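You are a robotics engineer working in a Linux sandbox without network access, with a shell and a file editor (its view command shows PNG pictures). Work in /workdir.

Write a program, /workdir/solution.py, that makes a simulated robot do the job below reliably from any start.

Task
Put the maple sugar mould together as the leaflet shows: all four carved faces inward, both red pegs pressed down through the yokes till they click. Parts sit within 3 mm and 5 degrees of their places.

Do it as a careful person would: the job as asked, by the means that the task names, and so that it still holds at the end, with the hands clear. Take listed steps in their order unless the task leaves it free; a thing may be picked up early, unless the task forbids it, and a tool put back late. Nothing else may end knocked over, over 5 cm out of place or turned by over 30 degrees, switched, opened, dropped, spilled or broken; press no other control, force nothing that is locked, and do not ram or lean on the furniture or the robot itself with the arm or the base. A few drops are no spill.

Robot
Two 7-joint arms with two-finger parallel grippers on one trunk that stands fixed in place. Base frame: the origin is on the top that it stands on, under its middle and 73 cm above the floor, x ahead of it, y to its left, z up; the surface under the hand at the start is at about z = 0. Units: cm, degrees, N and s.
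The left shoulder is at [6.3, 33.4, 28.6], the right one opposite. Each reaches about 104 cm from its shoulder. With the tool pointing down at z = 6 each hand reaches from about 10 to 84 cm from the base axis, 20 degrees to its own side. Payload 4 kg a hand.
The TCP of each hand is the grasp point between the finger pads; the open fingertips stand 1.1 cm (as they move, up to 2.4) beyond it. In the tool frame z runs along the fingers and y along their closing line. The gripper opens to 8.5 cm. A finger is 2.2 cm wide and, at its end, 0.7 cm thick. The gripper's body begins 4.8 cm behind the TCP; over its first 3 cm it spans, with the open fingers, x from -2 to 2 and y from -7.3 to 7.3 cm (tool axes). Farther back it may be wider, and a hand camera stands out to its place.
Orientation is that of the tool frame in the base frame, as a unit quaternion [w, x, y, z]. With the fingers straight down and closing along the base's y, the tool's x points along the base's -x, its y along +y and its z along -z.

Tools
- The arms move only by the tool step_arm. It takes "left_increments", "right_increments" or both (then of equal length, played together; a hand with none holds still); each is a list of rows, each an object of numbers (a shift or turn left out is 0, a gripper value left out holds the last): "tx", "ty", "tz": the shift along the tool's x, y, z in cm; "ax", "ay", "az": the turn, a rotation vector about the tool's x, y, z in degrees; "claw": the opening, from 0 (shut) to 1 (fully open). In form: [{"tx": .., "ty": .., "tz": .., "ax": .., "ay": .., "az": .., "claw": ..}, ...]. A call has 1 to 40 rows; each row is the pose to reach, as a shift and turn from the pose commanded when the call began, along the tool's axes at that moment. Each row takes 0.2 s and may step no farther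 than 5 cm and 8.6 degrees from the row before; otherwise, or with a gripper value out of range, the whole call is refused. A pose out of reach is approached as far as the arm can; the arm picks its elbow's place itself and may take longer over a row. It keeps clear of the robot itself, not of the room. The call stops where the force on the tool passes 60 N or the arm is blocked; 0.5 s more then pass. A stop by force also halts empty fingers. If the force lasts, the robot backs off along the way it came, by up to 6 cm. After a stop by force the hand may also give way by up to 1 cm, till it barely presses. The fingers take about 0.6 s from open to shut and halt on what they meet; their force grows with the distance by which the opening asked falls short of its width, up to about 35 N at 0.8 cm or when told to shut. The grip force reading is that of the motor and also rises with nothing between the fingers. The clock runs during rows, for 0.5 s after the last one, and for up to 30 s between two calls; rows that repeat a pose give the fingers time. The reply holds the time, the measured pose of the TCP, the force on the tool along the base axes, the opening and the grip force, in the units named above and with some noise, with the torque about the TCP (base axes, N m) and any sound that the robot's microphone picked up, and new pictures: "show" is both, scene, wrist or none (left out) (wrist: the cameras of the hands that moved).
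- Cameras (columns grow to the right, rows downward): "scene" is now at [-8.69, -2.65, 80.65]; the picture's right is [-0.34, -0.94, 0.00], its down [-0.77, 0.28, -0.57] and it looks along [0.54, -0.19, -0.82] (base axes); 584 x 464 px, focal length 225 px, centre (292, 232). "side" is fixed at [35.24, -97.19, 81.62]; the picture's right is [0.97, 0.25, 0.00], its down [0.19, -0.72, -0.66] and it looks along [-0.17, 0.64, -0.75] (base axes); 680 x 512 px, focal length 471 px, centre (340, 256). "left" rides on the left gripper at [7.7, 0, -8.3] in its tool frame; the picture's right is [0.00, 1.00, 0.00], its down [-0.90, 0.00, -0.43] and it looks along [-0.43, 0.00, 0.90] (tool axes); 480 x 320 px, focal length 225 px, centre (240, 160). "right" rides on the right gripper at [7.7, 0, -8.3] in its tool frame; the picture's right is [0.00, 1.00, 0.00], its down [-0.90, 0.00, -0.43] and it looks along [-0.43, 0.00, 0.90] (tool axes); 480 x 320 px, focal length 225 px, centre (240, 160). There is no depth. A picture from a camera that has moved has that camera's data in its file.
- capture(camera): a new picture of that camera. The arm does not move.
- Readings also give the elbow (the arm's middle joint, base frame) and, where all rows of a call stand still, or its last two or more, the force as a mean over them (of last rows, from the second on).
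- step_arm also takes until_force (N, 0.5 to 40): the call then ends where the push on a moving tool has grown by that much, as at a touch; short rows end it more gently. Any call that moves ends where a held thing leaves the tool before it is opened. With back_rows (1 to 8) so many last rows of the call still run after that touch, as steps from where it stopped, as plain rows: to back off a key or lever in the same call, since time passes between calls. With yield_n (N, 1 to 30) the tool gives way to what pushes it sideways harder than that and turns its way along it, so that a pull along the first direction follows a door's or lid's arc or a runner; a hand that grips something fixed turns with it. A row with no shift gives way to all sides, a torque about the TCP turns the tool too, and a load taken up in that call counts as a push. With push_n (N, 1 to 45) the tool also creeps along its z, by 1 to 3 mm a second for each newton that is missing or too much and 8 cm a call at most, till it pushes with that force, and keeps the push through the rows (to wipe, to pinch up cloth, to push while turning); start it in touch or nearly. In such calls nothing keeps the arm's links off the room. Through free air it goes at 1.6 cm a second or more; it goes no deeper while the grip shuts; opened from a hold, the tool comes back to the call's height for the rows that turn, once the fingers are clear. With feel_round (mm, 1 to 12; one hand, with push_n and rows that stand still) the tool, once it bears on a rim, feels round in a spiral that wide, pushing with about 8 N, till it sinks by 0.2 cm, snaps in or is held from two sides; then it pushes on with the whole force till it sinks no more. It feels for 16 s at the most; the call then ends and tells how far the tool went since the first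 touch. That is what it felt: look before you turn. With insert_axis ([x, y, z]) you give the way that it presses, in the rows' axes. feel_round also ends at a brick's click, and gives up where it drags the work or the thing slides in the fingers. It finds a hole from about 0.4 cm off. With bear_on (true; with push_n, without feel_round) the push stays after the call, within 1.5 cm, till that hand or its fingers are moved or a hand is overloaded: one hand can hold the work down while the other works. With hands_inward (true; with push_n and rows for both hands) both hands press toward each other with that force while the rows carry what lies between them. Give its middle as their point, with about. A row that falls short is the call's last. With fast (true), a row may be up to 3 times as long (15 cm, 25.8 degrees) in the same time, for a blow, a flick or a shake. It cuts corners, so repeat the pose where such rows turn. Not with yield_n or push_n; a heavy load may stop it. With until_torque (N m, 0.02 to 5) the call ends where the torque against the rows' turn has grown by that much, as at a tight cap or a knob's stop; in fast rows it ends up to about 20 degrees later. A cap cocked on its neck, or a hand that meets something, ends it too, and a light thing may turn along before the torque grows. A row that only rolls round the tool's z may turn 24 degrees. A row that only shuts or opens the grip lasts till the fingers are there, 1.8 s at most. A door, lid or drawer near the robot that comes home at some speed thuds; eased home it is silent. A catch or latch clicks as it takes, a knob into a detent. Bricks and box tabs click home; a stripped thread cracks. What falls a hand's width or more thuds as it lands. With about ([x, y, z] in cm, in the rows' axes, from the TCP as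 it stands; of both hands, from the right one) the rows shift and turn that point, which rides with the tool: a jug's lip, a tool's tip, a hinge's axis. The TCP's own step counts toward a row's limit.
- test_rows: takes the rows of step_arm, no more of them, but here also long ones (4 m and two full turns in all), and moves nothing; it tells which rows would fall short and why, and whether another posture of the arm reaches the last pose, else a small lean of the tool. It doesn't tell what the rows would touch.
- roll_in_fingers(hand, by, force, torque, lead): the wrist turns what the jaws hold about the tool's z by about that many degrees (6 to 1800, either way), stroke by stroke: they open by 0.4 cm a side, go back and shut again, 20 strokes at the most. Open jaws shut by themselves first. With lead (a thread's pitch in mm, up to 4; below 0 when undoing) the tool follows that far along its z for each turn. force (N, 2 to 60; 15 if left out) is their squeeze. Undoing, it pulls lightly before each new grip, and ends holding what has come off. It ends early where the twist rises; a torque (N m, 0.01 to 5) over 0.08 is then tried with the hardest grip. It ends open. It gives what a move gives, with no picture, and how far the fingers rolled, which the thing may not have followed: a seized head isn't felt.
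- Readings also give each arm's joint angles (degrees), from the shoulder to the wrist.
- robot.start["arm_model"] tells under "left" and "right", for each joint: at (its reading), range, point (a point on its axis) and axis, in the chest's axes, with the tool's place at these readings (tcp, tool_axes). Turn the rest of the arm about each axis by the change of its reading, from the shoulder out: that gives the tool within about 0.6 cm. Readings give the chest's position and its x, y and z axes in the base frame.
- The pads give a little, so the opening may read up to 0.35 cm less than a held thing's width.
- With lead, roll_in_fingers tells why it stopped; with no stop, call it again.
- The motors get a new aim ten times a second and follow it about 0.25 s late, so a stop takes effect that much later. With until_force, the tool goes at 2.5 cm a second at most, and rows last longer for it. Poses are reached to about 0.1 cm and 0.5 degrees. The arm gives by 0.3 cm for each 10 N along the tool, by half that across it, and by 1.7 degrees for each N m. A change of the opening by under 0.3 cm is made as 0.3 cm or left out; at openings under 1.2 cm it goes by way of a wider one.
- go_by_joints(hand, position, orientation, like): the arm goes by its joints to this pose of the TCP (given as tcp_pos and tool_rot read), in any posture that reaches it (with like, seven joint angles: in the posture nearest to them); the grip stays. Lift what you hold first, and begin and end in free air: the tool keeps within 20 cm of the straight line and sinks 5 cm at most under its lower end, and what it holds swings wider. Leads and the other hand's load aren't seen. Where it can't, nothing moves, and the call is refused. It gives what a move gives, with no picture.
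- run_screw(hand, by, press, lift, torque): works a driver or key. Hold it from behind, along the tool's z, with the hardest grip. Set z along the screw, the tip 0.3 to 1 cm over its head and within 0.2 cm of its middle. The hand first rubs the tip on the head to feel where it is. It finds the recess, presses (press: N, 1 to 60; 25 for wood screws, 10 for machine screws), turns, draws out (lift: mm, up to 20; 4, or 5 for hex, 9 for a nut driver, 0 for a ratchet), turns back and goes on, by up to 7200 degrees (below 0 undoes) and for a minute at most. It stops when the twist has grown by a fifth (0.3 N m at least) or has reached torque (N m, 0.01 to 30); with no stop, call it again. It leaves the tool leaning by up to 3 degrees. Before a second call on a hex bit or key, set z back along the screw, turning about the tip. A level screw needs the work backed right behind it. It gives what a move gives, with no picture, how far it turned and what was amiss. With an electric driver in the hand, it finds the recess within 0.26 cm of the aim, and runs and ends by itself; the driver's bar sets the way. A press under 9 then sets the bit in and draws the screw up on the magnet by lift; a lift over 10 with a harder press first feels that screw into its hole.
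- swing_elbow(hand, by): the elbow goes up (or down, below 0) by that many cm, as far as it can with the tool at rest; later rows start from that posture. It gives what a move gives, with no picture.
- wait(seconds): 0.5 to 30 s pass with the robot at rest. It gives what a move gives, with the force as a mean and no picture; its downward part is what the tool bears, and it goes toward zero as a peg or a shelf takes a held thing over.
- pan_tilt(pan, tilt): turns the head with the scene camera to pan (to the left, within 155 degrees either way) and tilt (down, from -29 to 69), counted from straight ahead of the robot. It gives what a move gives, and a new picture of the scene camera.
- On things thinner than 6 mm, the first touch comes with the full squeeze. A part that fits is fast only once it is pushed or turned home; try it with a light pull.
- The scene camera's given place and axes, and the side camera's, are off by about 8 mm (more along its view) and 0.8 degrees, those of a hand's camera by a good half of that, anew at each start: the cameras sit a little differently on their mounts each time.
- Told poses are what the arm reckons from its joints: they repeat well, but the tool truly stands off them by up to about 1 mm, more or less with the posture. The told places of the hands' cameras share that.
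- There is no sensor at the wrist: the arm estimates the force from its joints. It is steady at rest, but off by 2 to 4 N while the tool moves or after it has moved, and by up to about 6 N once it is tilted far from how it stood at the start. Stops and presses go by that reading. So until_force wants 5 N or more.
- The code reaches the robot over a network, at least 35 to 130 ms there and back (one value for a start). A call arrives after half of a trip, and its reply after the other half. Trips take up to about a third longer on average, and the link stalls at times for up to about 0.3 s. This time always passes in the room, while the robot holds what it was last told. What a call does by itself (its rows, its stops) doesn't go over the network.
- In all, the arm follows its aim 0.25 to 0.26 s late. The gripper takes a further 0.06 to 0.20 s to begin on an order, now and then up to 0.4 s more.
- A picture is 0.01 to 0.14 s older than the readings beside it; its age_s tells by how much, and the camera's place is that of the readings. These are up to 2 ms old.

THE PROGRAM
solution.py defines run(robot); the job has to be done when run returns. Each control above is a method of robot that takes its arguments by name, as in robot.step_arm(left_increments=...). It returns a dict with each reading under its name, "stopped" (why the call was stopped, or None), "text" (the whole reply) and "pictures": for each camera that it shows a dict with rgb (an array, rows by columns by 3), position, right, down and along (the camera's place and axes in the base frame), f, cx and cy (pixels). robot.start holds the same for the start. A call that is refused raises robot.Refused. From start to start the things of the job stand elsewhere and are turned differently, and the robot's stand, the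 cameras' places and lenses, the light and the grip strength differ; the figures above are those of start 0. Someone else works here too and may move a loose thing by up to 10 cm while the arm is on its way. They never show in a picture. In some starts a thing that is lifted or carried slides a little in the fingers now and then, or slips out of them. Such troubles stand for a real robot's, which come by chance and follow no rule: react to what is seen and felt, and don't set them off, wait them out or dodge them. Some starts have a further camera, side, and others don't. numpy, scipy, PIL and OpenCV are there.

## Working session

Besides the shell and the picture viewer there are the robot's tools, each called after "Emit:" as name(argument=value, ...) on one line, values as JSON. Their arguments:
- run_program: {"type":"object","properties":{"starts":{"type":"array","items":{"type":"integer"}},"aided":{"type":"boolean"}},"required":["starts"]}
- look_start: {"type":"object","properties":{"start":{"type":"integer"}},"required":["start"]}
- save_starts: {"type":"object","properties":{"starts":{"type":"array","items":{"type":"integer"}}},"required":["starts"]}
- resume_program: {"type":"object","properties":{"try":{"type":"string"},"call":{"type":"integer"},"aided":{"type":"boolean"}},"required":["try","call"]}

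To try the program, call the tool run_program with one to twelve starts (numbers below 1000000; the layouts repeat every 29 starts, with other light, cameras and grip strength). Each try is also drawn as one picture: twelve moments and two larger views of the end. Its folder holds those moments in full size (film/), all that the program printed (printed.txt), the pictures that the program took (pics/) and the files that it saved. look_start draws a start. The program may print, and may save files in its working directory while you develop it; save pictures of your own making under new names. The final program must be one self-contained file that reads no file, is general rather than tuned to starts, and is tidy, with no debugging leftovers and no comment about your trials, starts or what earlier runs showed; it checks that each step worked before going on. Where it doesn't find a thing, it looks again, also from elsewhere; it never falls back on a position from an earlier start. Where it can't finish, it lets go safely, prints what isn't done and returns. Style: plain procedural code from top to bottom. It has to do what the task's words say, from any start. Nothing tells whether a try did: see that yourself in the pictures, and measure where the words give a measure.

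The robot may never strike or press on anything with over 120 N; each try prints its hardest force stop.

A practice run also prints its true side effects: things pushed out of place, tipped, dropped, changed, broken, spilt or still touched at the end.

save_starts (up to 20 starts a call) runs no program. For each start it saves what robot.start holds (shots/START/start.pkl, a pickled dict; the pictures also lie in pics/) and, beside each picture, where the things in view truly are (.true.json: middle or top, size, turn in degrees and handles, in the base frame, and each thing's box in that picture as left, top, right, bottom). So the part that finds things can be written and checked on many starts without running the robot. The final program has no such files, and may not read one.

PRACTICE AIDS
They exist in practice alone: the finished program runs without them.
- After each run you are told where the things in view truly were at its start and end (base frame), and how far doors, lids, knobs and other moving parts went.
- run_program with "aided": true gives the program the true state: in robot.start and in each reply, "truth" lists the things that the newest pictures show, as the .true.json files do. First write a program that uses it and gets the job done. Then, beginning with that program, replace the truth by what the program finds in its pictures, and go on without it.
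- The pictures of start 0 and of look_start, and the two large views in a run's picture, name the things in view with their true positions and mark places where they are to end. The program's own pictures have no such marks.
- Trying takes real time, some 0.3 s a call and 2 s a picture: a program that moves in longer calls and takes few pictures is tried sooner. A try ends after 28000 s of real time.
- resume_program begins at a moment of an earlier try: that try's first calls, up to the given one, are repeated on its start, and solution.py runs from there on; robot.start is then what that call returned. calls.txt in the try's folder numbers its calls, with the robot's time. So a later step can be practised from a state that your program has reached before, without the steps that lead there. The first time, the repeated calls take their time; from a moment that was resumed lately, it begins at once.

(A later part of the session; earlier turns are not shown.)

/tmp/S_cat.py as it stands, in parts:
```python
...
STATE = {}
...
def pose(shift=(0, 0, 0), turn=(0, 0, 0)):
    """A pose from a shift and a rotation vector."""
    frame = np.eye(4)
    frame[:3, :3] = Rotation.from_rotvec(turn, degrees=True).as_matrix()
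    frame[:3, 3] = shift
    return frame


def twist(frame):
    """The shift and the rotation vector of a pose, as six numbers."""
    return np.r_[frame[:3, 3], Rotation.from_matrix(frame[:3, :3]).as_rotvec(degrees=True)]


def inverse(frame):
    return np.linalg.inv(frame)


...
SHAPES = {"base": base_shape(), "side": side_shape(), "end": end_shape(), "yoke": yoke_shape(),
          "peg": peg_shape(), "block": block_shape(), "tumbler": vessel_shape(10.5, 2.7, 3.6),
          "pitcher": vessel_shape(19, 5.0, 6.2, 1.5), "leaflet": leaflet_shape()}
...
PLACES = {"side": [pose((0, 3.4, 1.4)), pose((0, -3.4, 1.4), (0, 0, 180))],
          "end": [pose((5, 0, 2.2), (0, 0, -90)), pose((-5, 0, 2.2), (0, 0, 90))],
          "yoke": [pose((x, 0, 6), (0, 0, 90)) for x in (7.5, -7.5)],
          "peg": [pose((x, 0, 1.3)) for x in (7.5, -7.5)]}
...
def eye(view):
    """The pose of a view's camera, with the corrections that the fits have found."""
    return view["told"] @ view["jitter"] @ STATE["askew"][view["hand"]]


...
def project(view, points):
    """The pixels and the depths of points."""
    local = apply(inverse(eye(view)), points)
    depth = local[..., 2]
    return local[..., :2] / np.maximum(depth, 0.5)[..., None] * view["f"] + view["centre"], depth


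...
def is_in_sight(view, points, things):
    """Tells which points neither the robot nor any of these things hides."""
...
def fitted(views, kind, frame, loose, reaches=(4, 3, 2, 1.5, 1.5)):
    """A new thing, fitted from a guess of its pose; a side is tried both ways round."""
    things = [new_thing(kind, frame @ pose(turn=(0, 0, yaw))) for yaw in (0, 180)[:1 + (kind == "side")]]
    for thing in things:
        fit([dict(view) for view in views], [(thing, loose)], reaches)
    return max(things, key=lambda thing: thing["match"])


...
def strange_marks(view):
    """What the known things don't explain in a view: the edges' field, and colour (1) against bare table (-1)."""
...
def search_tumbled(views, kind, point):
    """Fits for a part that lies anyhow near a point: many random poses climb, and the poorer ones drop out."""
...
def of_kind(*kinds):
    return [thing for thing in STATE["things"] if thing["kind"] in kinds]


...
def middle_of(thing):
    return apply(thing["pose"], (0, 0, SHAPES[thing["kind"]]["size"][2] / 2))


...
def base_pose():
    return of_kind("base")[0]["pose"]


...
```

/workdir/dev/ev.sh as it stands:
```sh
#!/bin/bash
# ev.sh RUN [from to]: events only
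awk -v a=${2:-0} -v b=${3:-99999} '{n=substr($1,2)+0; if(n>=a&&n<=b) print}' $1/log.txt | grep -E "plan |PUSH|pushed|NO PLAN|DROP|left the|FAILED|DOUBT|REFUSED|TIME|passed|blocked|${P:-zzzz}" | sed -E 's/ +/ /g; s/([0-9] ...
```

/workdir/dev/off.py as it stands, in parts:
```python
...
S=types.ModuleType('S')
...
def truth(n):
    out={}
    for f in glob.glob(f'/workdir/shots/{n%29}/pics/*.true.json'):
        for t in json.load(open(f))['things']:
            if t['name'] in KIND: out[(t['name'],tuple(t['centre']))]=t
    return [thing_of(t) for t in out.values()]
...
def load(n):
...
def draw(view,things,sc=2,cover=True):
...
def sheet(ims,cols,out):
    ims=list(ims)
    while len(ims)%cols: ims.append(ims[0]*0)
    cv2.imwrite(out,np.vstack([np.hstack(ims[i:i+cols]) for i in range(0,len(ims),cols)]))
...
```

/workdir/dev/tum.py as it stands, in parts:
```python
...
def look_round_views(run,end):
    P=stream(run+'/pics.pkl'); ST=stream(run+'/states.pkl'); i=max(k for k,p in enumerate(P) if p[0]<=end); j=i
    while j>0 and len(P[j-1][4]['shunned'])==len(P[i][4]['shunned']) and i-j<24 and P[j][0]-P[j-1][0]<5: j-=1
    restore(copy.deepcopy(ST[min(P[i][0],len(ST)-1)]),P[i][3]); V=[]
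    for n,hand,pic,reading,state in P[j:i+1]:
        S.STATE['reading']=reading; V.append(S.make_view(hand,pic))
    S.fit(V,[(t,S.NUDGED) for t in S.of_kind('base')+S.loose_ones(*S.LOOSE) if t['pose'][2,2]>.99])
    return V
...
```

View /tmp/b.png

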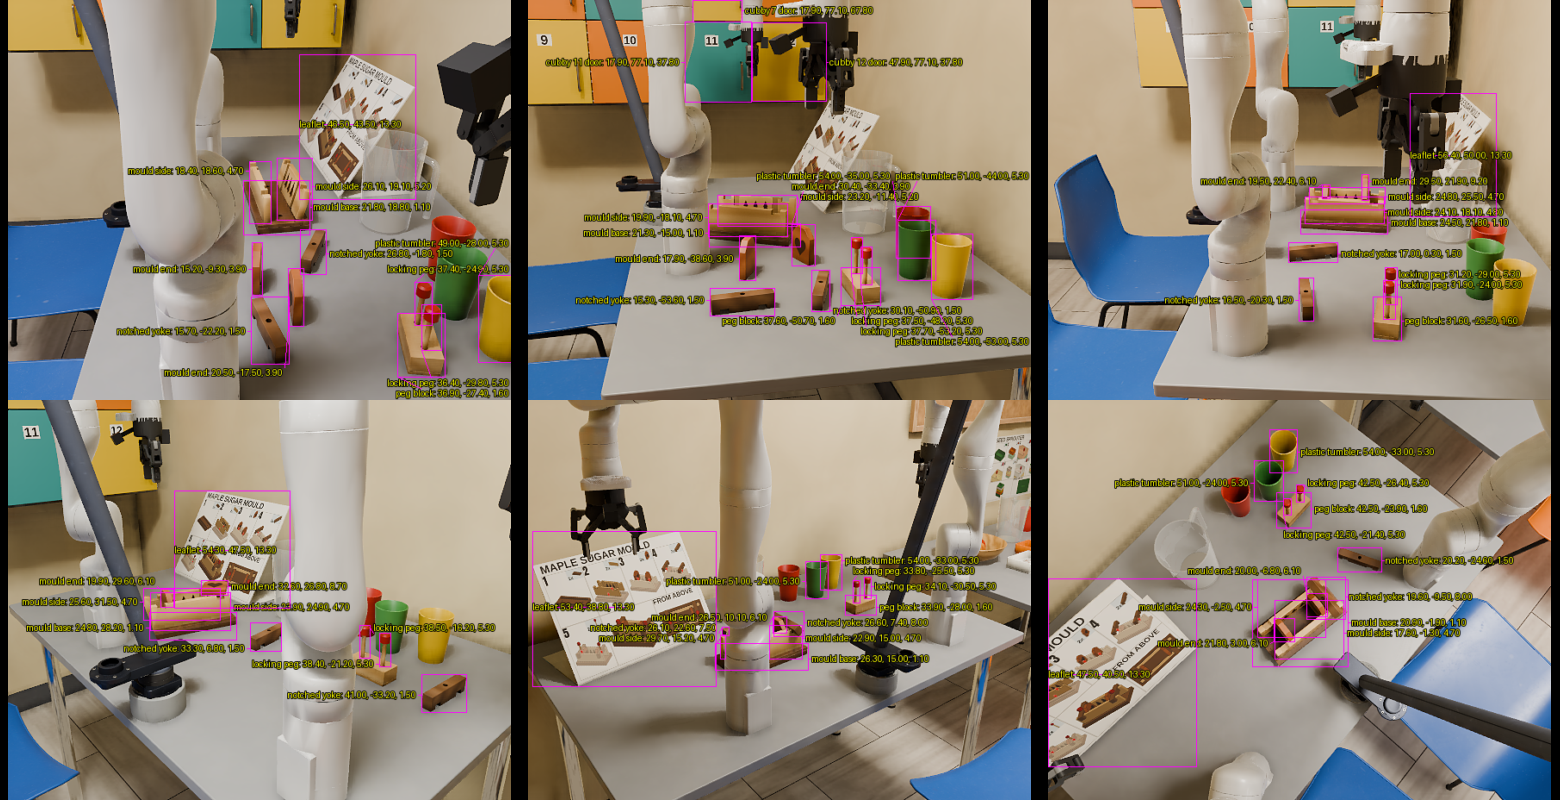

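View /tmp/c.png

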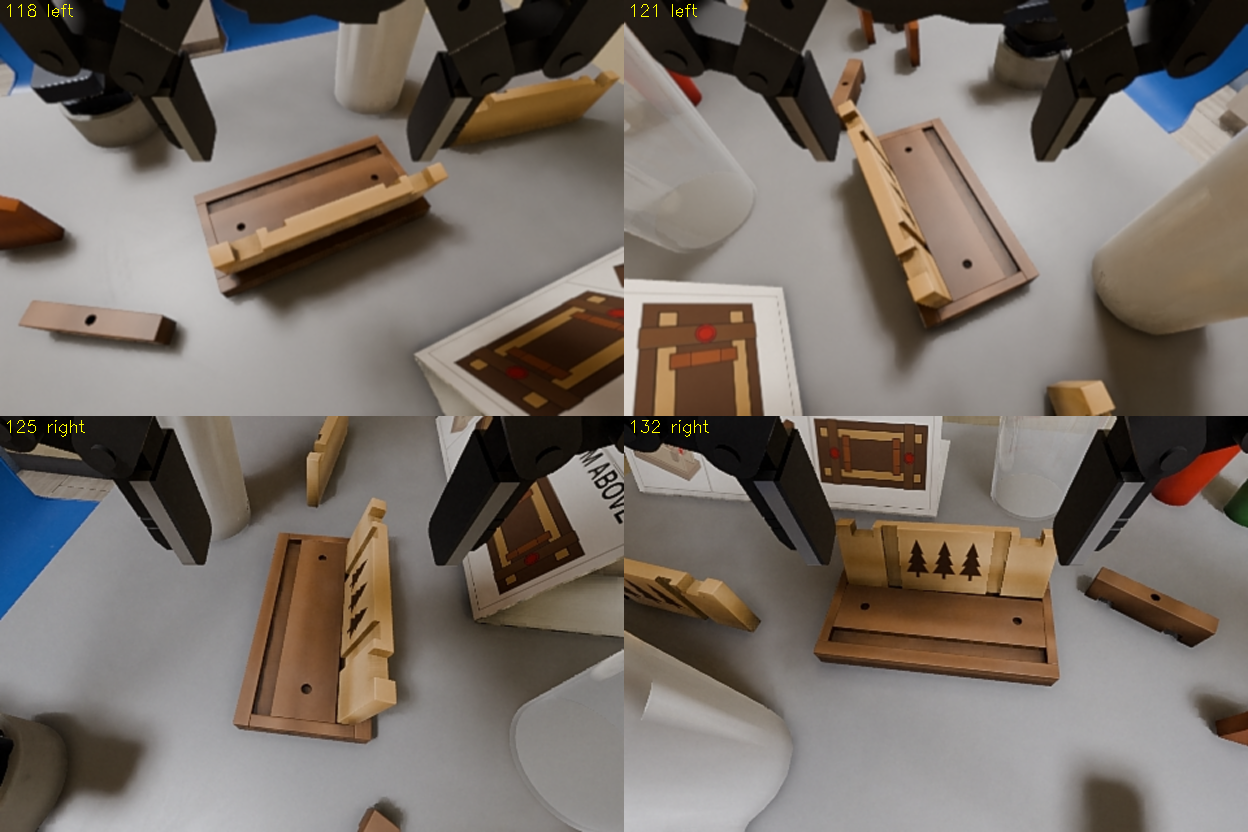

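```bash
cd /workdir && for x in "21 end 170 330" "26 end 200 330" "23 yoke 480 640" "19 yoke 660 800"; do set -- $x; echo == $1; P="found $2 \[\(|seated\? $2" W=200 dev/ev.sh runs/015_start$1 $3 $4; done
```

```text
== 21
[178 399s] DROP left the tool above end [29.5 21.3 16.1]
[180 402s] FAILED
[216 500s] seated? end [ 0.0 0.0 0.0 -0.1 0.1 0.2] 0.8 0.8 983.7
[216 500s] found end [((0.3), 1068, [29.5, 21.0, 2.6, -0.0, -0.7, -95.5]), ((0.2), 726, [61.5, -14.4, 0.0, -0.0, 0.0, -93.5])]
[232 560s] seated? end [ 0.0 0.0 0.0 -0.0 0.3 0.5] 0.8 0.8 1589.5
[232 560s] found end [((0.2), 725, [61.5, -14.4, 0.0, -0.0, 0.0, -93.5]), ((0.2), 1587, [29.5, 21.2, 2.3, -0.9, 0.1, -96.2])]
[232 560s] NO PLAN end
[232 560s] FAILED
[267 691s] seated? end [ 0.0 -0.0 0.0 -0.2 0.1 0.4] 0.8 0.9 992.5
[267 691s] found end [((0.3), 1080, [29.5, 21.0, 2.6, 0.7, 0.3, -95.7]), ((0.2), 561, [61.4, -10.1, 0.0, -0.0, 0.0, -86.1])]
[285 756s] seated? end [ 0.0 0.0 0.0 -0.1 0.0 0.5] 0.8 0.8 1511.5
[285 756s] found end [((0.2), 552, [61.4, -10.1, 0.0, -0.0, 0.0, -86.0]), ((0.2), 1755, [29.5, 21.3, 2.3, 0.7, 0.5, -95.0])]
[285 756s] NO PLAN end
[285 756s] FAILED
[320 893s] seated? end [ 0.0 0.0 0.0 -0.1 0.4 0.4] 0.9 0.9 989.7
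[320 893s] found end [((0.3), 1097, [29.6, 21.0, 2.6, 0.7, -0.0, -96.4]), ((0.2), 550, [61.4, -9.9, 0.0, -0.0, 0.0, -86.6])]
== 26
[204 582s] plan end right 0.3 [ 0. 0. 7.3 0. 180. 0. ] mould [ 29.6 26.8 2.2 0.1 0.1 -105.6]
[217 615s] DROP left the tool travel end [28.3 25.7 20.2]
[219 618s] FAILED
[257 733s] found end [((0.9), 1433, [15.7, -4.6, -0.0, -0.0, -0.0, -83.4]), ((0.5), 541, [20.0, 29.4, 2.1, -1.4, 1.3, 74.8]), ((0.3), 734, [29.6, 26.9, 2.2, 0.0, 0.1, -105.5])]
[277 802s] found end [((0.9), 1434, [15.7, -4.6, -0.0, -0.0, -0.0, -83.4]), ((0.4), 1060, [20.0, 29.4, 2.1, -1.1, 0.7, 75.3]), ((0.3), 1382, [29.6, 26.8, 2.2, -0.4, -0.1, -105.7])]
[280 826s] plan end right 5.6 [ 0. 0. 7.3 -180. 0. 0. ] mould [19.9 29.5 2.2 0.1 -0.2 74.3]
[312 890s] seated? end [-0.1 -0.1 0.0 -1.4 1.5 0.8] 0.9 0.9 167.2
[312 890s] NO PLAN end
[312 890s] FAILED
== 23
[490 1410s] found yoke [((0.9), 1583, [8.5, 3.2, 0.0, -0.0, 0.0, -77.7]), ((0.4), 1568, [26.5, 7.4, 6.2, -7.3, 0.1, 1.7]), ((0.4), 1914, [31.8, 20.6, 3.2, 119.0, 123.4, 8.2])]
[507 1495s] found yoke [((0.9), 2570, [8.5, 3.2, 0.0, 0.0, 0.0, -77.7]), ((0.4), 2784, [26.5, 7.4, 6.2, -7.7, -0.1, 1.8]), ((0.3), 1556, [33.5, 17.2, 2.7, 63.1, -63.1, -69.9])]
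[507 1495s] plan yoke right 66.6 [ 5.8 0. 3.1 178.4 -0. -23.4] mould [26.0 22.5 5.9 0.0 -0.0 1.6]
[540 1571s] seated? yoke [ 0.0 0.0 0.0 0.2 0.1 -0.1] 0.9 0.9 385.9
[540 1571s] NO PLAN yoke
[540 1571s] FAILED
[576 1677s] seated? yoke [ 0.0 0.0 -0.0 0.2 0.1 -0.1 ] 0.9 0.9 2087.4
[576 1677s] found yoke [((0.4), 1479, [26.5, 7.4, 6.2, -6.2, -0.6, 1.6]), ((0.3), 1663, [32.1, 14.3, 3.6, -119.6, 103.4, -12.7])]
[603 1784s] seated? yoke [ 0.0 0.0 -0.0 -0.0 0.1 -0.0] 0.9 0.9 3712.3
[603 1784s] found yoke [((0.3), 3134, [26.5, 7.4, 6.1, -4.6, -0.1, 1.7]), ((0.3), 1902, [33.5, 16.3, 2.7, 67.0, -65.7, -69.4])]
[603 1784s] NO PLAN yoke
[603 1784s] FAILED
[637 1905s] seated? yoke [ 0.0 0.0 0.0 0.5 0.1 -0.0] 0.9 0.9 2066.6
[637 1905s] found yoke [((0.4), 1469, [26.5, 7.4, 6.2, -6.1, 0.4, 1.7]), ((0.3), 1670, [32.1, 14.6, 3.3, -124.5, 108.9, -15.3])]
== 19
[679 2060s] found yoke [((0.8), 2061, [20.3, -24.6, -0.0, 0.0, -0.0, -158.4]), ((0.4), 1203, [16.6, 3.4, 6.4, -12.8, 0.8, -17.9]), ((0.2), 821, [5.2, 2.8, 2.1, -104.6, 0.7, -8.6])]
[696 2137s] found yoke [((0.8), 2274, [20.3, -24.6, -0.0, -0.0, -0.0, -158.3]), ((0.7), 2420, [16.3, 2.7, 6.9, 8.8, 56.4, 152.9]), ((0.2), 1297, [4.1, 2.7, 1.1, 5.9, 131.7, 117.8])]
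[696 2137s] NO PLAN yoke
[696 2137s] PUSH right [ 16.5 3.5 11.9 178.4 23.4 -0. ] [ 3.5 -13.4 0. ] True
[702 2185s] pushed [ 3.5 -13.4 -0.0] [-0.6 0.8 2.1]
[703 2186s] FAILED
[739 2299s] found yoke [((0.8), 2052, [20.3, -24.6, -0.0, 0.0, -0.0, -158.4]), ((0.8), 1360, [16.3, 2.5, 6.9, 8.5, 56.6, 153.4])]
[753 2359s] found yoke [((0.8), 2459, [20.3, -24.7, -0.0, 0.0, -0.1, -158.3]), ((0.7), 2525, [16.4, 2.5, 6.9, 8.5, 56.6, 153.3])]
[753 2359s] NO PLAN yoke
[753 2359s] PUSH right [ 16.6 3.4 11.9 109.5 142.8 -0. ] [ 3.5 -13.4 0. ] True
[759 2400s] pushed [ 3.6 -13.4 -0.0] [ 1.3 -1.1 0.8]
[760 2401s] FAILED
[796 2518s] found yoke [((0.8), 2049, [20.3, -24.6, -0.0, 0.0, -0.1, -158.4]), ((0.8), 1358, [16.4, 2.4, 6.9, 8.4, 56.7, 153.6])]
```

```bash
cd /workdir && P="STOP.*(pass|60|force on the tool reached|N)|SOUND" dev/ev.sh runs/015_start20 0 800 | grep -v "changed by as much"
```

```text
[60 198s] plan side right 0.1 [ 0. 0. 6.2 0. 180. 0. ] mould [ 18.5 -3.2 1.3 0.0 0.0 -86.2]
[75 228s] DROP left the tool travel side [18.9 -1.7 19.0]
[77 232s] FAILED
[134 444s] plan side right 2.6 [ 0. 0. 6.2 -180. 0. 0. ] mould [ 18.5 -3.2 1.4 0.1 0.0 -86.3]
[156 486s] STOP step_arm stopped in row 3 (right hand): the force on the tool passed its limit at 70 N (the readings are from afte
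[156 486s] FAILED
[176 545s] plan side right 42.2 [ -0.1 -0.0 6.3 179.9 -0.1 -0.7] mould [ 18.5 -3.2 1.4 0.0 0.0 -86.3]
[186 565s] STOP step_arm stopped in row 2 (right hand): the force on the tool passed its limit at 68 N (the readings are from afte
[186 565s] FAILED
[203 604s] plan side right 0.1 [ -0.0 0.0 6.3 -179.9 -0.0 -0.2] stage [26. 24. 0. 0. 0. 30.]
[214 648s] plan side right 25.1 [ -2.6 0. 6.2 0. 180. 0. ] mould [ 18.5 -3.2 1.4 0.0 0.0 -86.0]
[234 695s] STOP step_arm stopped in row 3 (right hand): the force on the tool passed its limit at 69 N (the readings are from afte
[234 695s] FAILED
[237 697s] plan side right 35.1 [ -2.6 -0.0 6.3 0.1 179.6 -0.0] mould [11.7 -3.6 1.4 -0.0 -0.0 93.6]
[249 725s] DOUBT base 0.3 933.5
[249 725s] FAILED
[277 813s] plan side right 40.8 [ -2.6 -0.0 6.3 -0.0 179.1 -0.0] mould [ 18.5 -3.2 1.4 0.0 -0.0 -86.2]
[288 843s] STOP step_arm stopped in row 2 (right hand): the force on the tool passed its limit at 68 N (the readings are from afte
[288 843s] FAILED
[291 845s] plan side right 75.4 [ -2.6 -0.0 6.4 0.3 179.5 -0.0] mould [11.7 -3.6 1.4 -0.0 -0.1 93.6]
[313 886s] FAILED
[369 1111s] NO PLAN side
[369 1111s] PUSH left [ 11.7 -3.5 10.7 -180. 0. 0. ] [13.9 0. 0. ] True
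[376 1142s] pushed [13.9 0.0 -0.2] [-2.2 1.2 -0.9]
[377 1143s] FAILED
[432 1337s] NO PLAN side
[432 1337s] PUSH left [ 25.0 -14.5 2.7 -127.2 127.2 0. ] [ 0. 13.9 0. ] False
[440 1371s] pushed [ 0.0 13.8 -0.0] [-1.1 -2.3 -0.9]
[441 1372s] FAILED
[504 1576s] plan side left 117.4 [ -0.5 1.5 3.3 -29.5 110.4 -110.4] stage [ 34.8 4.3 10. -110.4 29.5 110.4]
[516 1608s] REFUSED go_by_joints it found no way there; nothing moved [ 60.1 31.3 -3.1 105.3 13.4 71.9 14.7] [ 84.7 43.9 13.0 87.2
[534 1653s] plan side right 97.2 [ 1.2 0. 5.8 166.2 -0. -68.8] stage [ 26. 24. 0. 0. 0. -30.]
[556 1714s] plan side right 25.8 [ 2.6 0. 6.2 0. 180. 0. ] mould [ 18.4 -3.3 1.4 0.1 0.1 -87.2]
[588 1766s] plan end left 44.0 [ -0.4 0. 7.3 0. 165. 0. ] mould [ 15.4 -8.4 2.1 0.0 0.3 -176.4]
[605 1811s] DROP left the tool above end [15.8 -8.4 19.8]
[607 1814s] FAILED
[664 1997s] plan side left 10.7 [ 0. 0. 6.2 -180. 0. 0. ] mould [ 18.5 -3.2 1.4 0.1 0.1 -86.4]
[670 2017s] DOUBT side 0.5 518.1
[670 2017s] FAILED
[729 2203s] plan side left 32.9 [ 0. 0. 6.2 0. 180. 0. ] mould [ 18.5 -3.2 1.4 0.2 0.1 -86.4]
[761 2253s] plan end right 65.2 [ 0.8 0. 7.1 173.8 -0. -46.5] mould [15.2 1.5 2.2 0.2 0.0 3.2]
[795 2313s] plan yoke left 20.1 [ 5.4 0. 3.1 -180. 0. 0. ] mould [ 16.1 -10.9 5.9 0.2 0.0 3.7]
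```

```bash
cd /workdir && cat dev/tum.py dev/off.py; P="found side \[\(|seated\? side" W=200 dev/ev.sh runs/015_start20 75 140;  P="found (side|end) \[\(|seated\? " W=200 dev/ev.sh runs/015_start20 600 730; dev/ev.sh runs/015_start20 790 1100
```

```text
# tum.py RUN call kind : general search on the pictures of the look-round that ends at that call
import sys; sys.path.insert(0,'/workdir/dev')
from see import *
import copy
def look_round_views(run,end):
    P=stream(run+'/pics.pkl'); ST=stream(run+'/states.pkl'); i=max(k for k,p in enumerate(P) if p[0]<=end); j=i
    while j>0 and len(P[j-1][4]['shunned'])==len(P[i][4]['shunned']) and i-j<24 and P[j][0]-P[j-1][0]<5: j-=1
    restore(copy.deepcopy(ST[min(P[i][0],len(ST)-1)]),P[i][3]); V=[]
    for n,hand,pic,reading,state in P[j:i+1]:
        S.STATE['reading']=reading; V.append(S.make_view(hand,pic))
    S.fit(V,[(t,S.NUDGED) for t in S.of_kind('base')+S.loose_ones(*S.LOOSE) if t['pose'][2,2]>.99])
    return V
if __name__=='__main__':
    run,end,kind=sys.argv[1],int(sys.argv[2]),sys.argv[3]
    V=look_round_views(run,end); ref=[t for t in S.loose_ones(kind) if t['pose'][2,2]<.9]; S.forget(ref)
    spot=S.STATE['spot'] if len(sys.argv)<5 else np.array([float(sys.argv[4]),float(sys.argv[5]),0])
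    print(len(V),spot,[S.twist(t['pose']) for t in ref]); t0=time.time()
    F=S.search_tumbled(V,kind,spot); print(f'{time.time()-t0:.0f}s')
    for t in F: print(round(t['match'],2),int(t['count']),S.twist(t['pose']))
    best=S.best_of(F,1)[0]; S.STATE['things'].append(best); c=S.apply(best['pose'],(0,0,S.SHAPES[kind]['size'][2]/2))
    ims=[]
    for v in sorted((v for v in V if S.is_in_sight(v,c[None],[])[0]),key=lambda v:np.linalg.norm(S.eye(v)[:3,3]-c))[:6]:
        im=draw(v,[best],sc=2.5,cover=False); u=S.project(v,c)[0]; x,y=int((479-u[0])*2.5),int((319-u[1])*2.5); im=np.pad(im,((150,150),(170,170),(0,0))); ims.append(im[y:y+300,x:x+340])
    sheet(ims,3,'/tmp/a.png')
import pickle,numpy as np,sys,glob,json,cv2,time,types
np.set_printoptions(precision=3,suppress=True,linewidth=170)
S=types.ModuleType('S')
import os
src=''.join(open(f).read() for f in sorted(glob.glob('/workdir/src/*.py')))
open('/tmp/S_cat.py','w').write(src);cv2.setNumThreads(1)
S.note=lambda *a:print(*a) if os.environ.get("V") else None
exec(compile(src,'/tmp/S_cat.py','exec'),S.__dict__)
KIND={'mould base':'base','mould side':'side','mould end':'end','notched yoke':'yoke','locking peg':'peg','peg block':'block','plastic tumbler':'tumbler','water pitcher':'pitcher','leaflet':'leaflet'}
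def truth(n):
    out={}
    for f in glob.glob(f'/workdir/shots/{n%29}/pics/*.true.json'):
        for t in json.load(open(f))['things']:
            if t['name'] in KIND: out[(t['name'],tuple(t['centre']))]=t
    return [thing_of(t) for t in out.values()]
def thing_of(t):
    k=KIND[t['name']]
    return dict(kind=k,hand=None,held=None,pose=S.pose((*t['centre'][:2],t['foot_top_z'][0]),(0,0,t['yaw']+(90 if k=='yoke' else 0)))@S.pose((2.45*(k=='pitcher'),0,0)))
def load(n):
    V,st=pickle.load(open(glob.glob(f'/workdir/runs/00[5-9]_start{n}/survey.pkl')[0],'rb'))
    S.STATE.clear();S.STATE.update(things=[],wall=58.,askew={h:np.eye(4) for h in S.HANDS},mount={})
    S.read_arm_models(st)
    for h in S.HANDS:
        t=np.mean([S.twist(S.inverse(v['tool'])@S.camera_pose(v['pic'])) for v in V if v['hand']==h],0); S.STATE['mount'][h]=S.pose(t[:3],t[3:])
    views=[]
    for v in V:
        S.STATE['reading']={**{h+'_joint angles':v['joints'][h] for h in S.HANDS},**{h+'_width':v['width'] for h in S.HANDS}}
        views.append(S.make_view(v['hand'],v['pic']))
    return views
def draw(view,things,sc=2,cover=True):
    im=np.clip(view['image'],0,255).astype(np.uint8)[:,:,::-1].copy()
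    if cover: im[view['cover']<900]=im[view['cover']<900]*.6+np.array([100,0,0])
    im=cv2.resize(im,None,fx=sc,fy=sc,interpolation=cv2.INTER_CUBIC)
    for t in things:
        p,w,tr=S.clear_edges(view,t)
        if len(p)==0: continue
        u=S.project(view,S.apply(S.pose_in(view,t),p))[0]
        for a,b in zip(u,tr):
            x,y=((a+.5)*sc-.5).round().astype(int); 
            if sc>3: cv2.circle(im,(int(x),int(y)),1,(0,255,0) if b>.5 else (255,255,0),-1)
            else: im[y,x]=(0,255,0) if b>.5 else (255,255,0)
    return im[::-1,::-1]
def sheet(ims,cols,out):
    ims=list(ims)
    while len(ims)%cols: ims.append(ims[0]*0)
    cv2.imwrite(out,np.vstack([np.hstack(ims[i:i+cols]) for i in range(0,len(ims),cols)]))
def show(t): 
    p=t['pose'];return f"{t['kind']}({p[0,3]:.2f},{p[1,3]:.2f},{np.degrees(np.arctan2(p[1,0],p[0,0])):.1f}) m{t.get('match',0):.2f} n{t.get('count',0):.0f}"
[75 228s] DROP left the tool travel side [18.9 -1.7 19.0]
[77 232s] FAILED
[113 344s] found side [((0.8), 4919, [33.8, 21.2, 0.0, 0.0, -0.0, -76.1]), ((0.4), 2345, [11.9, -3.7, 0.5, 2.7, -2.3, -86.3]), ((0.3), 2836, [22.5, -1.7, 0.2, 14.0, -16.2, -87.2])]
[131 412s] found side [((0.8), 5435, [33.9, 21.2, 0.0, 0.0, -0.0, -76.0]), ((0.3), 5133, [22.5, -2.3, 0.3, 6.6, -7.9, -88.2]), ((0.2), 4568, [11.9, -3.6, 1.1, 1.9, -1.7, -86.3])]
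[134 444s] plan side right 2.6 [ 0. 0. 6.2 -180. 0. 0. ] mould [ 18.5 -3.2 1.4 0.1 0.0 -86.3]
[605 1811s] DROP left the tool above end [15.8 -8.4 19.8]
[607 1814s] FAILED
[643 1920s] seated? side [-0.0 -0.0 0.7 -1.9 0.2 0.0] 0.3 0.4 2772.1
[643 1920s] seated? side [-0.0 0.1 -0.0 -3.7 -0.0 -0.2] 0.3 0.5 2774.4
[643 1920s] found side [((0.8), 2539, [18.9, -3.2, 1.3, -2.9, 3.0, -86.5])]
[643 1920s] found end [((0.8), 805, [13.1, -48.3, -0.0, -0.1, 0.0, -80.1]), ((0.8), 878, [15.4, -8.4, 2.2, -0.7, 0.8, -176.0]), ((0.2), 763, [14.6, 1.6, 2.2, 0.3, 2.6, 3.2])]
[661 1976s] seated? end [ 0.0 -0.0 0.0 -0.2 -0.2 0.3] 0.8 0.8 1592.5
[661 1976s] found side [((0.7), 4892, [18.9, -3.2, 1.4, -2.9, 3.0, -86.4])]
[661 1976s] found end [((0.8), 815, [13.1, -48.3, -0.0, -0.1, 0.1, -80.0])]
[664 1997s] plan side left 10.7 [ 0. 0. 6.2 -180. 0. 0. ] mould [ 18.5 -3.2 1.4 0.1 0.1 -86.4]
[670 2017s] DOUBT side 0.5 518.1
[670 2017s] FAILED
[706 2116s] seated? end [ 0.0 -0.0 0.0 -0.1 -0.3 0.3] 0.8 0.8 925.0
[706 2116s] found side [((0.7), 2673, [18.9, -3.2, 1.4, -2.9, 3.0, -86.4])]
[706 2116s] found end [((0.9), 800, [13.1, -48.3, -0.0, -0.1, 0.1, -79.8])]
[726 2185s] seated? end [ 0.0 -0.0 0.0 -0.1 -0.3 0.2] 0.8 0.8 1675.2
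[726 2185s] found side [((0.7), 4934, [18.9, -3.2, 1.4, -3.0, 3.0, -86.4])]
[726 2185s] found end [((0.9), 843, [13.1, -48.3, -0.0, -0.1, 0.1, -79.8])]
[729 2203s] plan side left 32.9 [ 0. 0. 6.2 0. 180. 0. ] mould [ 18.5 -3.2 1.4 0.2 0.1 -86.4]
[795 2313s] plan yoke left 20.1 [ 5.4 0. 3.1 -180. 0. 0. ] mould [ 16.1 -10.9 5.9 0.2 0.0 3.7]
[947 2456s] FAILED
[950 2458s] plan yoke left 43.7 [ 5.0 -0.0 3.0 179.4 0.0 14.5] mould [ 16.2 -11.0 5.9 0.2 -0.0 3.7]
[971 2486s] plan yoke right 24.5 [ 5.4 0. 3.1 -180. 0. 0. ] mould [15.2 3.9 6.0 0.3 -0.0 3.6]
[983 2512s] DROP left the tool lift yoke [ 26.7 -61.4 9.9]
[985 2515s] FAILED
[1045 2714s] FAILED
```

```bash
cd /workdir && cat > dev/mkcases.py <<'EOF'
# mkcases.py : saves views and beliefs of look-rounds after drops to /tmp/cases
import sys; sys.path.insert(0,'/workdir/dev')
from tum import *
import re,os
os.makedirs('/tmp/cases',exist_ok=True)
for run in sys.argv[1:]:
    L=open(run+'/log.txt').read().split('\n'); k=0
    for i,l in enumerate(L):
        if 'left the tool' in l:
            kind=[m for m in L[:i] if '] plan ' in m][-1].split()[3]
            if kind=='peg': continue
            rest=[m for m in L[i:] if f'] found {kind} ' in m][:2]
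            if len(rest)<2: continue
            end=int(rest[1].split()[0][1:]); name=f'/tmp/cases/{os.path.basename(run)}_{end}_{kind}.pkl'
            if os.path.exists(name): continue
            V=look_round_views(run,end)
            for t in S.STATE["things"]:
                if t["place"] is not None: t["place"] = next(q for q in S.PLACES[t["kind"]] if np.allclose(q, t["place"]))
            for v in V: v['image']=v['image'].astype(np.float16); v['tint']=v['tint'].astype(np.float16); v['red']=v['red'].astype(np.float16)
            pickle.dump((V,dict(S.STATE),kind),open(name,'wb'))
            print(name[11:],len(V),[(round(t['match'],2),S.twist(t['pose']).round(1).tolist()) for t in S.of_kind(kind) if t['place'] is None],len(S.of_kind(kind)),flush=True)
EOF
df -h /tmp | tail -1; (OMP_NUM_THREADS=1 python3 dev/mkcases.py runs/013* runs/015_start{0,11,19,2} > /tmp/m1.txt 2>&1 & OMP_NUM_THREADS=1 python3 dev/mkcases.py runs/015_start{20,21,22,23,25,26,28,3} > /tmp/m2.txt 2>&1; wait); cat /tmp/m1.txt /tmp/m2.txt | cut -c1-170
```

```text
/dev/vda        252G   11G   72G  13% /
013_start14_177_side.pkl 25 [(np.float64(0.89), [19.0, 28.6, 0.7, 73.9, 61.5, 61.3])] 2
013_start14_341_end.pkl 25 [(np.float64(0.95), [31.1, -26.3, 0.7, 0.1, -126.5, -127.8])] 2
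013_start14_624_yoke.pkl 25 [] 2
013_start16_184_side.pkl 3 [(np.float64(0.94), [25.7, 50.5, 0.8, 64.0, -77.0, -76.8])] 2
013_start16_353_end.pkl 4 [(np.float64(0.93), [26.3, -28.4, 0.7, -77.2, -56.1, 55.5]), (np.float64(0.96), [11.4, 1.9, 0.0, 0.0, 0.0, -107.1])] 2
013_start16_433_end.pkl 4 [(np.float64(0.93), [20.8, -28.6, 0.6, -89.3, -8.3, 7.5]), (np.float64(0.92), [11.4, 1.9, 0.0, 0.0, 0.0, -107.6])] 2
013_start16_614_yoke.pkl 3 [(np.float64(0.86), [12.1, -12.8, -0.0, -0.0, 0.0, -110.7]), (np.float64(0.86), [26.1, 4.1, 1.1, 79.8, -51.3, -50.8])] 2
013_start16_689_yoke.pkl 23 [(np.float64(0.92), [12.2, -12.7, -0.0, -0.0, 0.0, -110.6]), (np.float64(0.88), [34.0, -20.4, 1.0, 87.2, 28.3, 28.2])] 2
013_start17_162_side.pkl 22 [(np.float64(0.81), [22.0, 44.5, 0.0, 0.1, -0.0, -55.1])] 2
013_start17_274_end.pkl 25 [(np.float64(0.91), [21.0, -21.5, -0.0, 0.0, -0.1, -121.7]), (np.float64(0.89), [23.6, -4.9, 3.1, 94.4, 48.3, -94.2])] 2
013_start17_486_yoke.pkl 25 [(np.float64(0.83), [14.7, 23.4, 0.9, -80.2, -42.8, 44.0])] 2
013_start18_125_side.pkl 22 [(np.float64(0.93), [33.3, 45.4, 0.0, 0.1, -0.1, -100.5])] 2
013_start18_334_yoke.pkl 25 [(np.float64(0.96), [23.2, -3.3, 1.0, -88.7, 7.9, -8.6])] 2
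015_start0_370_side.pkl 25 [] 2
015_start11_229_end.pkl 25 [(np.float64(0.86), [28.1, -41.9, 3.1, -62.8, -72.5, -63.1])] 2
015_start11_428_yoke.pkl 22 [(np.float64(0.89), [15.6, -2.9, 7.0, 0.5, 0.4, -176.0]), (np.float64(0.88), [41.5, -60.0, -0.0, 0.0, -0.0, -162.1])] 2
015_start19_124_side.pkl 22 [(np.float64(0.86), [20.4, 40.8, 0.0, -0.1, 0.1, -108.6]), (np.float64(0.8), [32.2, 35.9, 0.0, 0.1, -0.1, -95.3])] 2
015_start19_191_side.pkl 22 [(np.float64(0.89), [26.1, 12.6, 0.8, -62.5, 78.7, -79.3]), (np.float64(0.85), [20.4, 40.7, 0.0, -0.1, 0.0, -108.6])] 2
015_start19_384_side.pkl 25 [(np.float64(0.88), [34.0, -10.8, 4.9, 32.8, -93.2, -70.0]), (np.float64(0.8), [20.4, 40.7, 0.0, -0.2, 0.1, -108.6])] 2
015_start19_696_yoke.pkl 22 [(np.float64(0.82), [20.3, -24.6, -0.0, -0.0, -0.0, -158.3]), (np.float64(0.75), [16.3, 2.7, 6.9, 8.8, 56.4, 152.9])] 2
015_start2_265_end.pkl 22 [] 2
015_start2_329_yoke.pkl 22 [(np.float64(0.92), [29.9, -14.4, -0.0, 0.0, -0.0, -38.1]), (np.float64(0.89), [10.2, -21.5, -0.0, 0.0, -0.0, -139.0])] 2
015_start20_131_side.pkl 22 [(np.float64(0.84), [33.9, 21.2, 0.0, 0.1, -0.1, -76.0])] 1
015_start20_661_end.pkl 22 [(np.float64(0.89), [13.1, -48.3, -0.0, -0.1, 0.1, -80.0])] 2
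015_start20_1045_yoke.pkl 25 [(np.float64(0.91), [31.0, -60.1, 0.7, -47.1, 95.0, -95.6])] 2
015_start21_232_end.pkl 22 [] 1
015_start22_205_end.pkl 25 [(np.float64(0.9), [30.7, -21.4, 0.6, -5.4, 124.2, -124.8]), (np.float64(0.8), [17.6, -27.0, -0.0, -0.1, 0.0, -78.6])] 2
015_start23_167_side.pkl 22 [] 2
015_start23_246_end.pkl 4 [(np.float64(0.96), [42.8, 20.3, 0.7, -10.8, 123.4, -122.5]), (np.float64(0.88), [14.3, -11.9, 0.0, -0.1, 0.1, -61.2])] 2
015_start23_507_yoke.pkl 22 [(np.float64(0.93), [8.5, 3.2, 0.0, 0.0, -0.0, 102.3])] 1
015_start25_237_end.pkl 22 [] 2
015_start26_134_side.pkl 22 [(np.float64(0.95), [24.0, 50.5, -0.0, -0.0, 0.0, -110.6]), (np.float64(0.91), [35.6, 49.1, -0.0, 0.2, -0.1, -67.8])] 2
015_start26_277_end.pkl 22 [(np.float64(0.93), [15.7, -4.6, -0.0, -0.0, -0.0, -83.4])] 1
015_start28_132_side.pkl 22 [(np.float64(0.9), [19.0, 47.4, 0.0, 0.0, 0.0, -95.2])] 1
015_start3_157_side.pkl 22 [(np.float64(0.89), [21.1, -14.8, 1.8, -0.2, -2.4, -22.6])] 2
```

```bash
cd /workdir && cat > dev/case.py <<'EOF'
import sys; sys.path.insert(0,'/workdir/dev')
from off import *
def case(name):
    V,st,kind=pickle.load(open(glob.glob(f'/tmp/cases/*{name}*')[0],'rb'))
    for v in V:
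        for k in('image','tint','red'): v[k]=v[k].astype(np.float32)
    S.STATE.clear(); S.STATE.update(st)
    for t in S.STATE["things"]:
        if t["place"] is not None: t["place"] = next(q for q in S.PLACES[t["kind"]] if np.allclose(q, t["place"]))
    return V,kind
def crops(V,c,things=(),n=4,img=None,sc=2.2,w=190,h=140):
    ims=[]
    for v in sorted((v for v in V if S.is_in_sight(v,c[None],[])[0]),key=lambda v:np.linalg.norm(S.eye(v)[:3,3]-c))[:n]:
        im=draw(dict(v,image=img(v)) if img else v,things,sc=sc,cover=False); u=S.project(v,c)[0]; x,y=int((479-u[0])*sc),int((319-u[1])*sc); im=np.pad(im,((h,h),(w,w),(0,0))); ims.append(im[y:y+2*h,x:x+2*w])
    return ims
if __name__=='__main__':
    ims=[]
    for name in sys.argv[1:]:
        V,kind=case(name); ims+=crops(V,S.base_pose()[:3,3]+[0,0,5])
    sheet(ims,4,'/tmp/a.png')
EOF
OMP_NUM_THREADS=1 python3 dev/case.py 20_131 21_232 23_507 26_277
```

```text
(no output)
```

View /tmp/a.png

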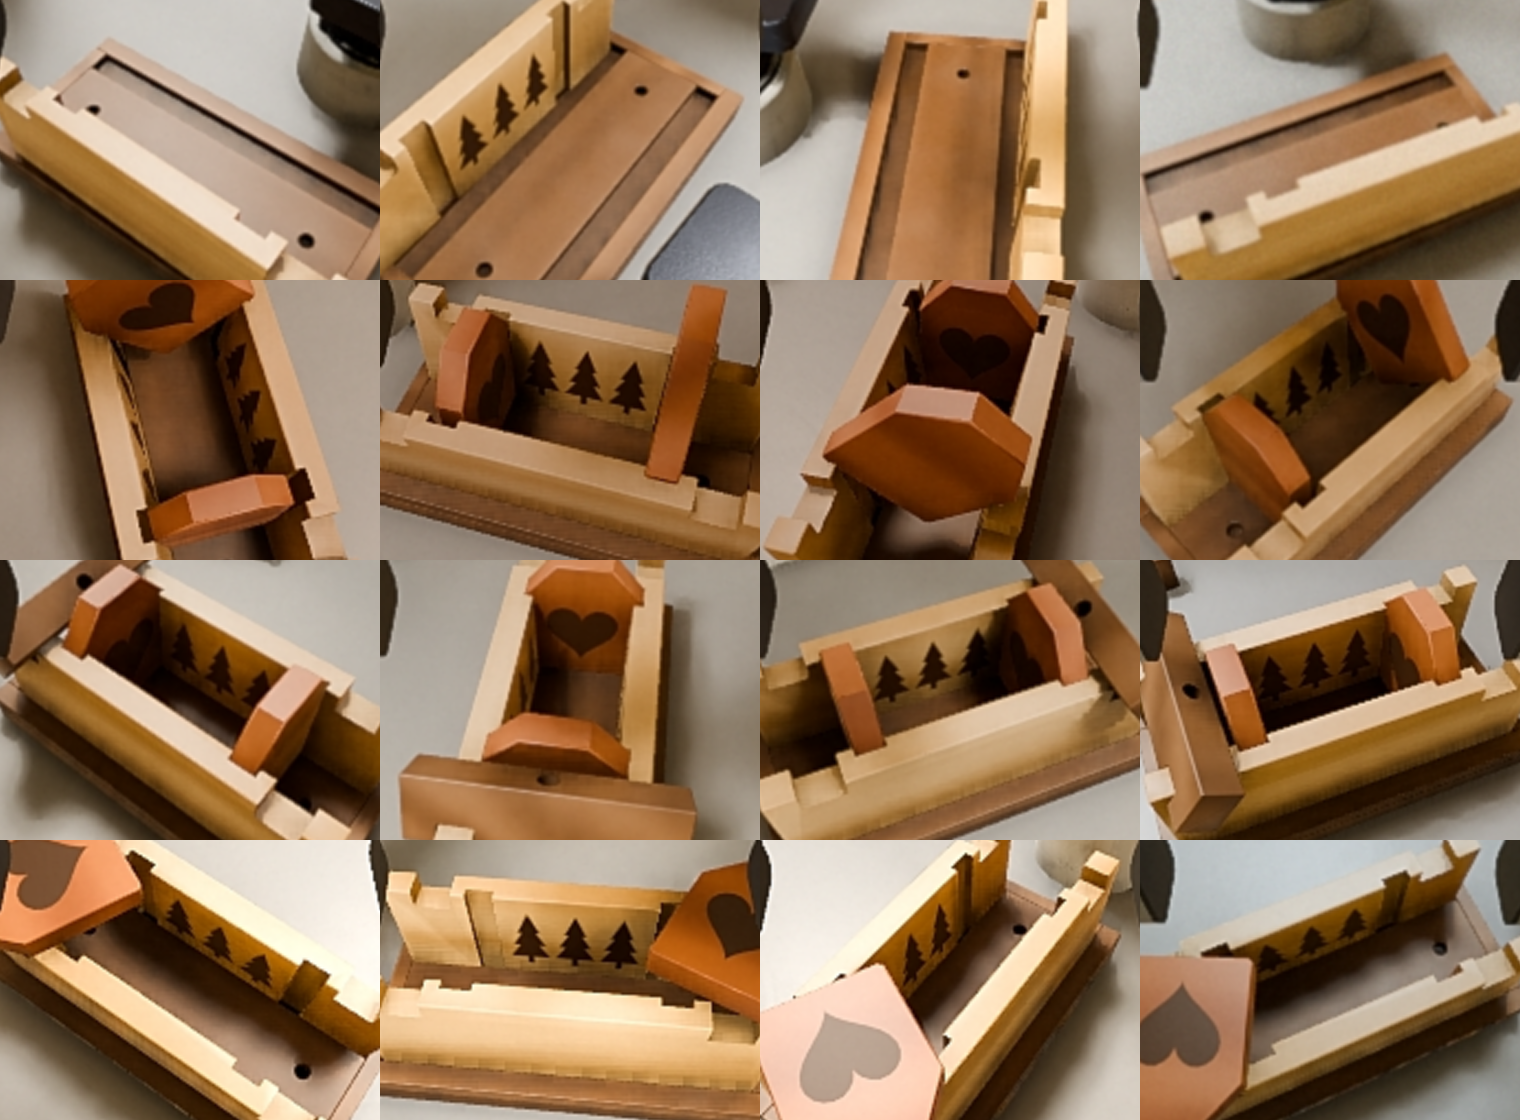

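```bash
cd /workdir && cat > /tmp/t.py <<'EOF'
import sys; sys.path.insert(0,'/workdir/dev')
from case import *
G={'20_131':((19.3,-3.2,5.2),-86,[(a,0,0) for a in(-15,15)]),'28_132':((26.1,19.1,5.2),-86,[(a,0,0) for a in(-15,15)]),
   '21_232':((29.5,21.9,9.2),-96,[(0,a,0) for a in(-50,-40,-30,30,40,50)]),'23_507':((26.6,7.4,8.0),2,[(a,0,0) for a in(-50,-40,-30,30,40,50)]),
   '26_277':((32.6,26.8,8.7),-42,[(s,0,0) for s in (90,-90)])}
out={}
for name,(c,yaw,turns) in G.items():
    V,kind=case(name); h=S.SHAPES[kind]['size'][2]/2; F=[]
    for dy in ((0,90,180,270) if '26' in name else (0,)):
      for t in turns:
        F.append(S.fitted(V,kind,S.pose(c,(0,0,yaw+dy))@S.pose(turn=t)@S.pose((0,0,-h)),S.ANYHOW,(6,5,4,3,2,1.5)))
    b=max(F,key=lambda t:t['match']); out[name]=b['pose']; print(name,round(b['match'],2),S.twist(S.inverse(S.base_pose())@b['pose']))
    pm=S.pose_merits; mid=S.middle_of(b)
    def spy(views,maps,k,turns,middles,last=[None]):
        r=pm(views,maps,k,turns,middles)
        if last[0] is not maps:
            last[0]=maps; print('   truth',pm(views,maps,k,b['pose'][None,:3,:3],mid[None]).round(3),'best',r.max().round(3),'median',np.median(r).round(3),'near',(np.linalg.norm(middles-mid,axis=1)<1.5).sum())
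        return r
    S.pose_merits=spy; t0=time.time(); R=S.search_tumbled(V,kind,S.STATE['spots'][-1]); S.pose_merits=pm
    print('  ',[round(float(t['match']),2) for t in R],round(time.time()-t0),flush=True)
pickle.dump(out,open('/tmp/cases/truth.p','wb'))
EOF
OMP_NUM_THREADS=1 python3 /tmp/t.py
```

```text
20_131 0.36 [  -0.117    3.37     1.931   -0.566  -18.219 -178.941]
   truth [0.17] best 0.424 median -0.258 near 24
   truth [0.128] best 0.448 median 0.076 near 28
   truth [0.083] best 0.409 median 0.212 near 24
   truth [0.05] best 0.343 median 0.249 near 0
   truth [0.031] best 0.305 median 0.263 near 0
   [0.34, 0.27, 0.23, 0.22, 0.24] 6
28_132 0.91 [  0.059   3.411   2.021 -15.32   -1.427   0.196]
   truth [0.255] best 0.376 median -0.213 near 29
   truth [0.229] best 0.429 median 0.096 near 41
   truth [0.197] best 0.373 median 0.205 near 36
   truth [0.169] best 0.343 median 0.239 near 3
   truth [0.143] best 0.295 median 0.244 near 0
   [0.2, 0.2, 0.2, 0.29, 0.2] 6
21_232 0.91 [  5.054  -1.972   6.27  -31.558 -32.472 -85.832]
   truth [0.205] best 0.396 median -0.07 near 13
   truth [0.203] best 0.438 median 0.141 near 35
   truth [0.196] best 0.346 median 0.268 near 0
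   truth [0.18] best 0.279 median 0.256 near 0
   truth [0.154] best 0.227 median 0.218 near 0
   [0.08, 0.1, 0.05, 0.08, 0.03] 4
23_507 0.92 [  8.631  -0.006   6.827 -29.886 -29.824  86.61 ]
   truth [0.179] best 0.415 median -0.105 near 35
   truth [0.178] best 0.428 median 0.086 near 39
   truth [0.177] best 0.332 median 0.214 near 1
   truth [0.171] best 0.262 median 0.218 near 0
   truth [0.152] best 0.214 median 0.187 near 0
   [0.24, 0.24, 0.23, 0.25, 0.2] 6
26_277 0.94 [  6.284  -2.552   8.675  26.552 112.976 112.883]
   truth [0.299] best 0.559 median -0.054 near 19
   truth [0.297] best 0.559 median 0.187 near 87
   truth [0.282] best 0.447 median 0.319 near 2
   truth [0.254] best 0.355 median 0.32 near 0
   truth [0.217] best 0.294 median 0.28 near 0
   [0.1, 0.08, 0.09, 0.07, 0.1] 4
```

```bash
cd /workdir && cat > /tmp/t.py <<'EOF'
import sys; sys.path.insert(0,'/workdir/dev')
from case import *
ims=[]
for name in ('21_232','26_277','28_132'):
    V,kind=case(name); R=S.search_tumbled(V,kind,S.STATE['spots'][-1]); print(name,S.STATE['spots'][-1],[S.middle_of(t).round(1).tolist() for t in R])
    def img(v):
        m=S.strange_marks(v); return np.dstack([np.hypot(m[...,0],m[...,1])*255,np.clip(m[...,2],0,1)*160,np.clip(-m[...,2],0,1)*100])
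    c=S.base_pose()[:3,3]+[0,0,5]
    ims+=crops(V,c,R[:1],img=img,sc=1.0,n=4,w=200,h=150)
sheet(ims,4,'/tmp/a.png')
EOF
OMP_NUM_THREADS=1 python3 /tmp/t.py
```

```text
21_232 [23.058 26.052  0.   ] [[15.7, 38.3, 3.4], [14.9, 39.2, 2.9], [15.8, 38.7, 3.3], [16.0, 39.2, 3.5], [16.2, 39.7, 3.3]]
26_277 [28.34 25.78  0.  ] [[18.4, 42.7, 4.3], [18.6, 44.1, 3.5], [18.2, 43.6, 3.5], [17.4, 42.6, 3.1], [17.4, 43.1, 3.0]]
28_132 [25.22 16.35  0.  ] [[28.9, 22.7, 3.7], [29.0, 22.0, 3.4], [29.0, 20.3, 3.8], [28.6, 21.8, 3.4], [29.1, 21.6, 3.6]]
```

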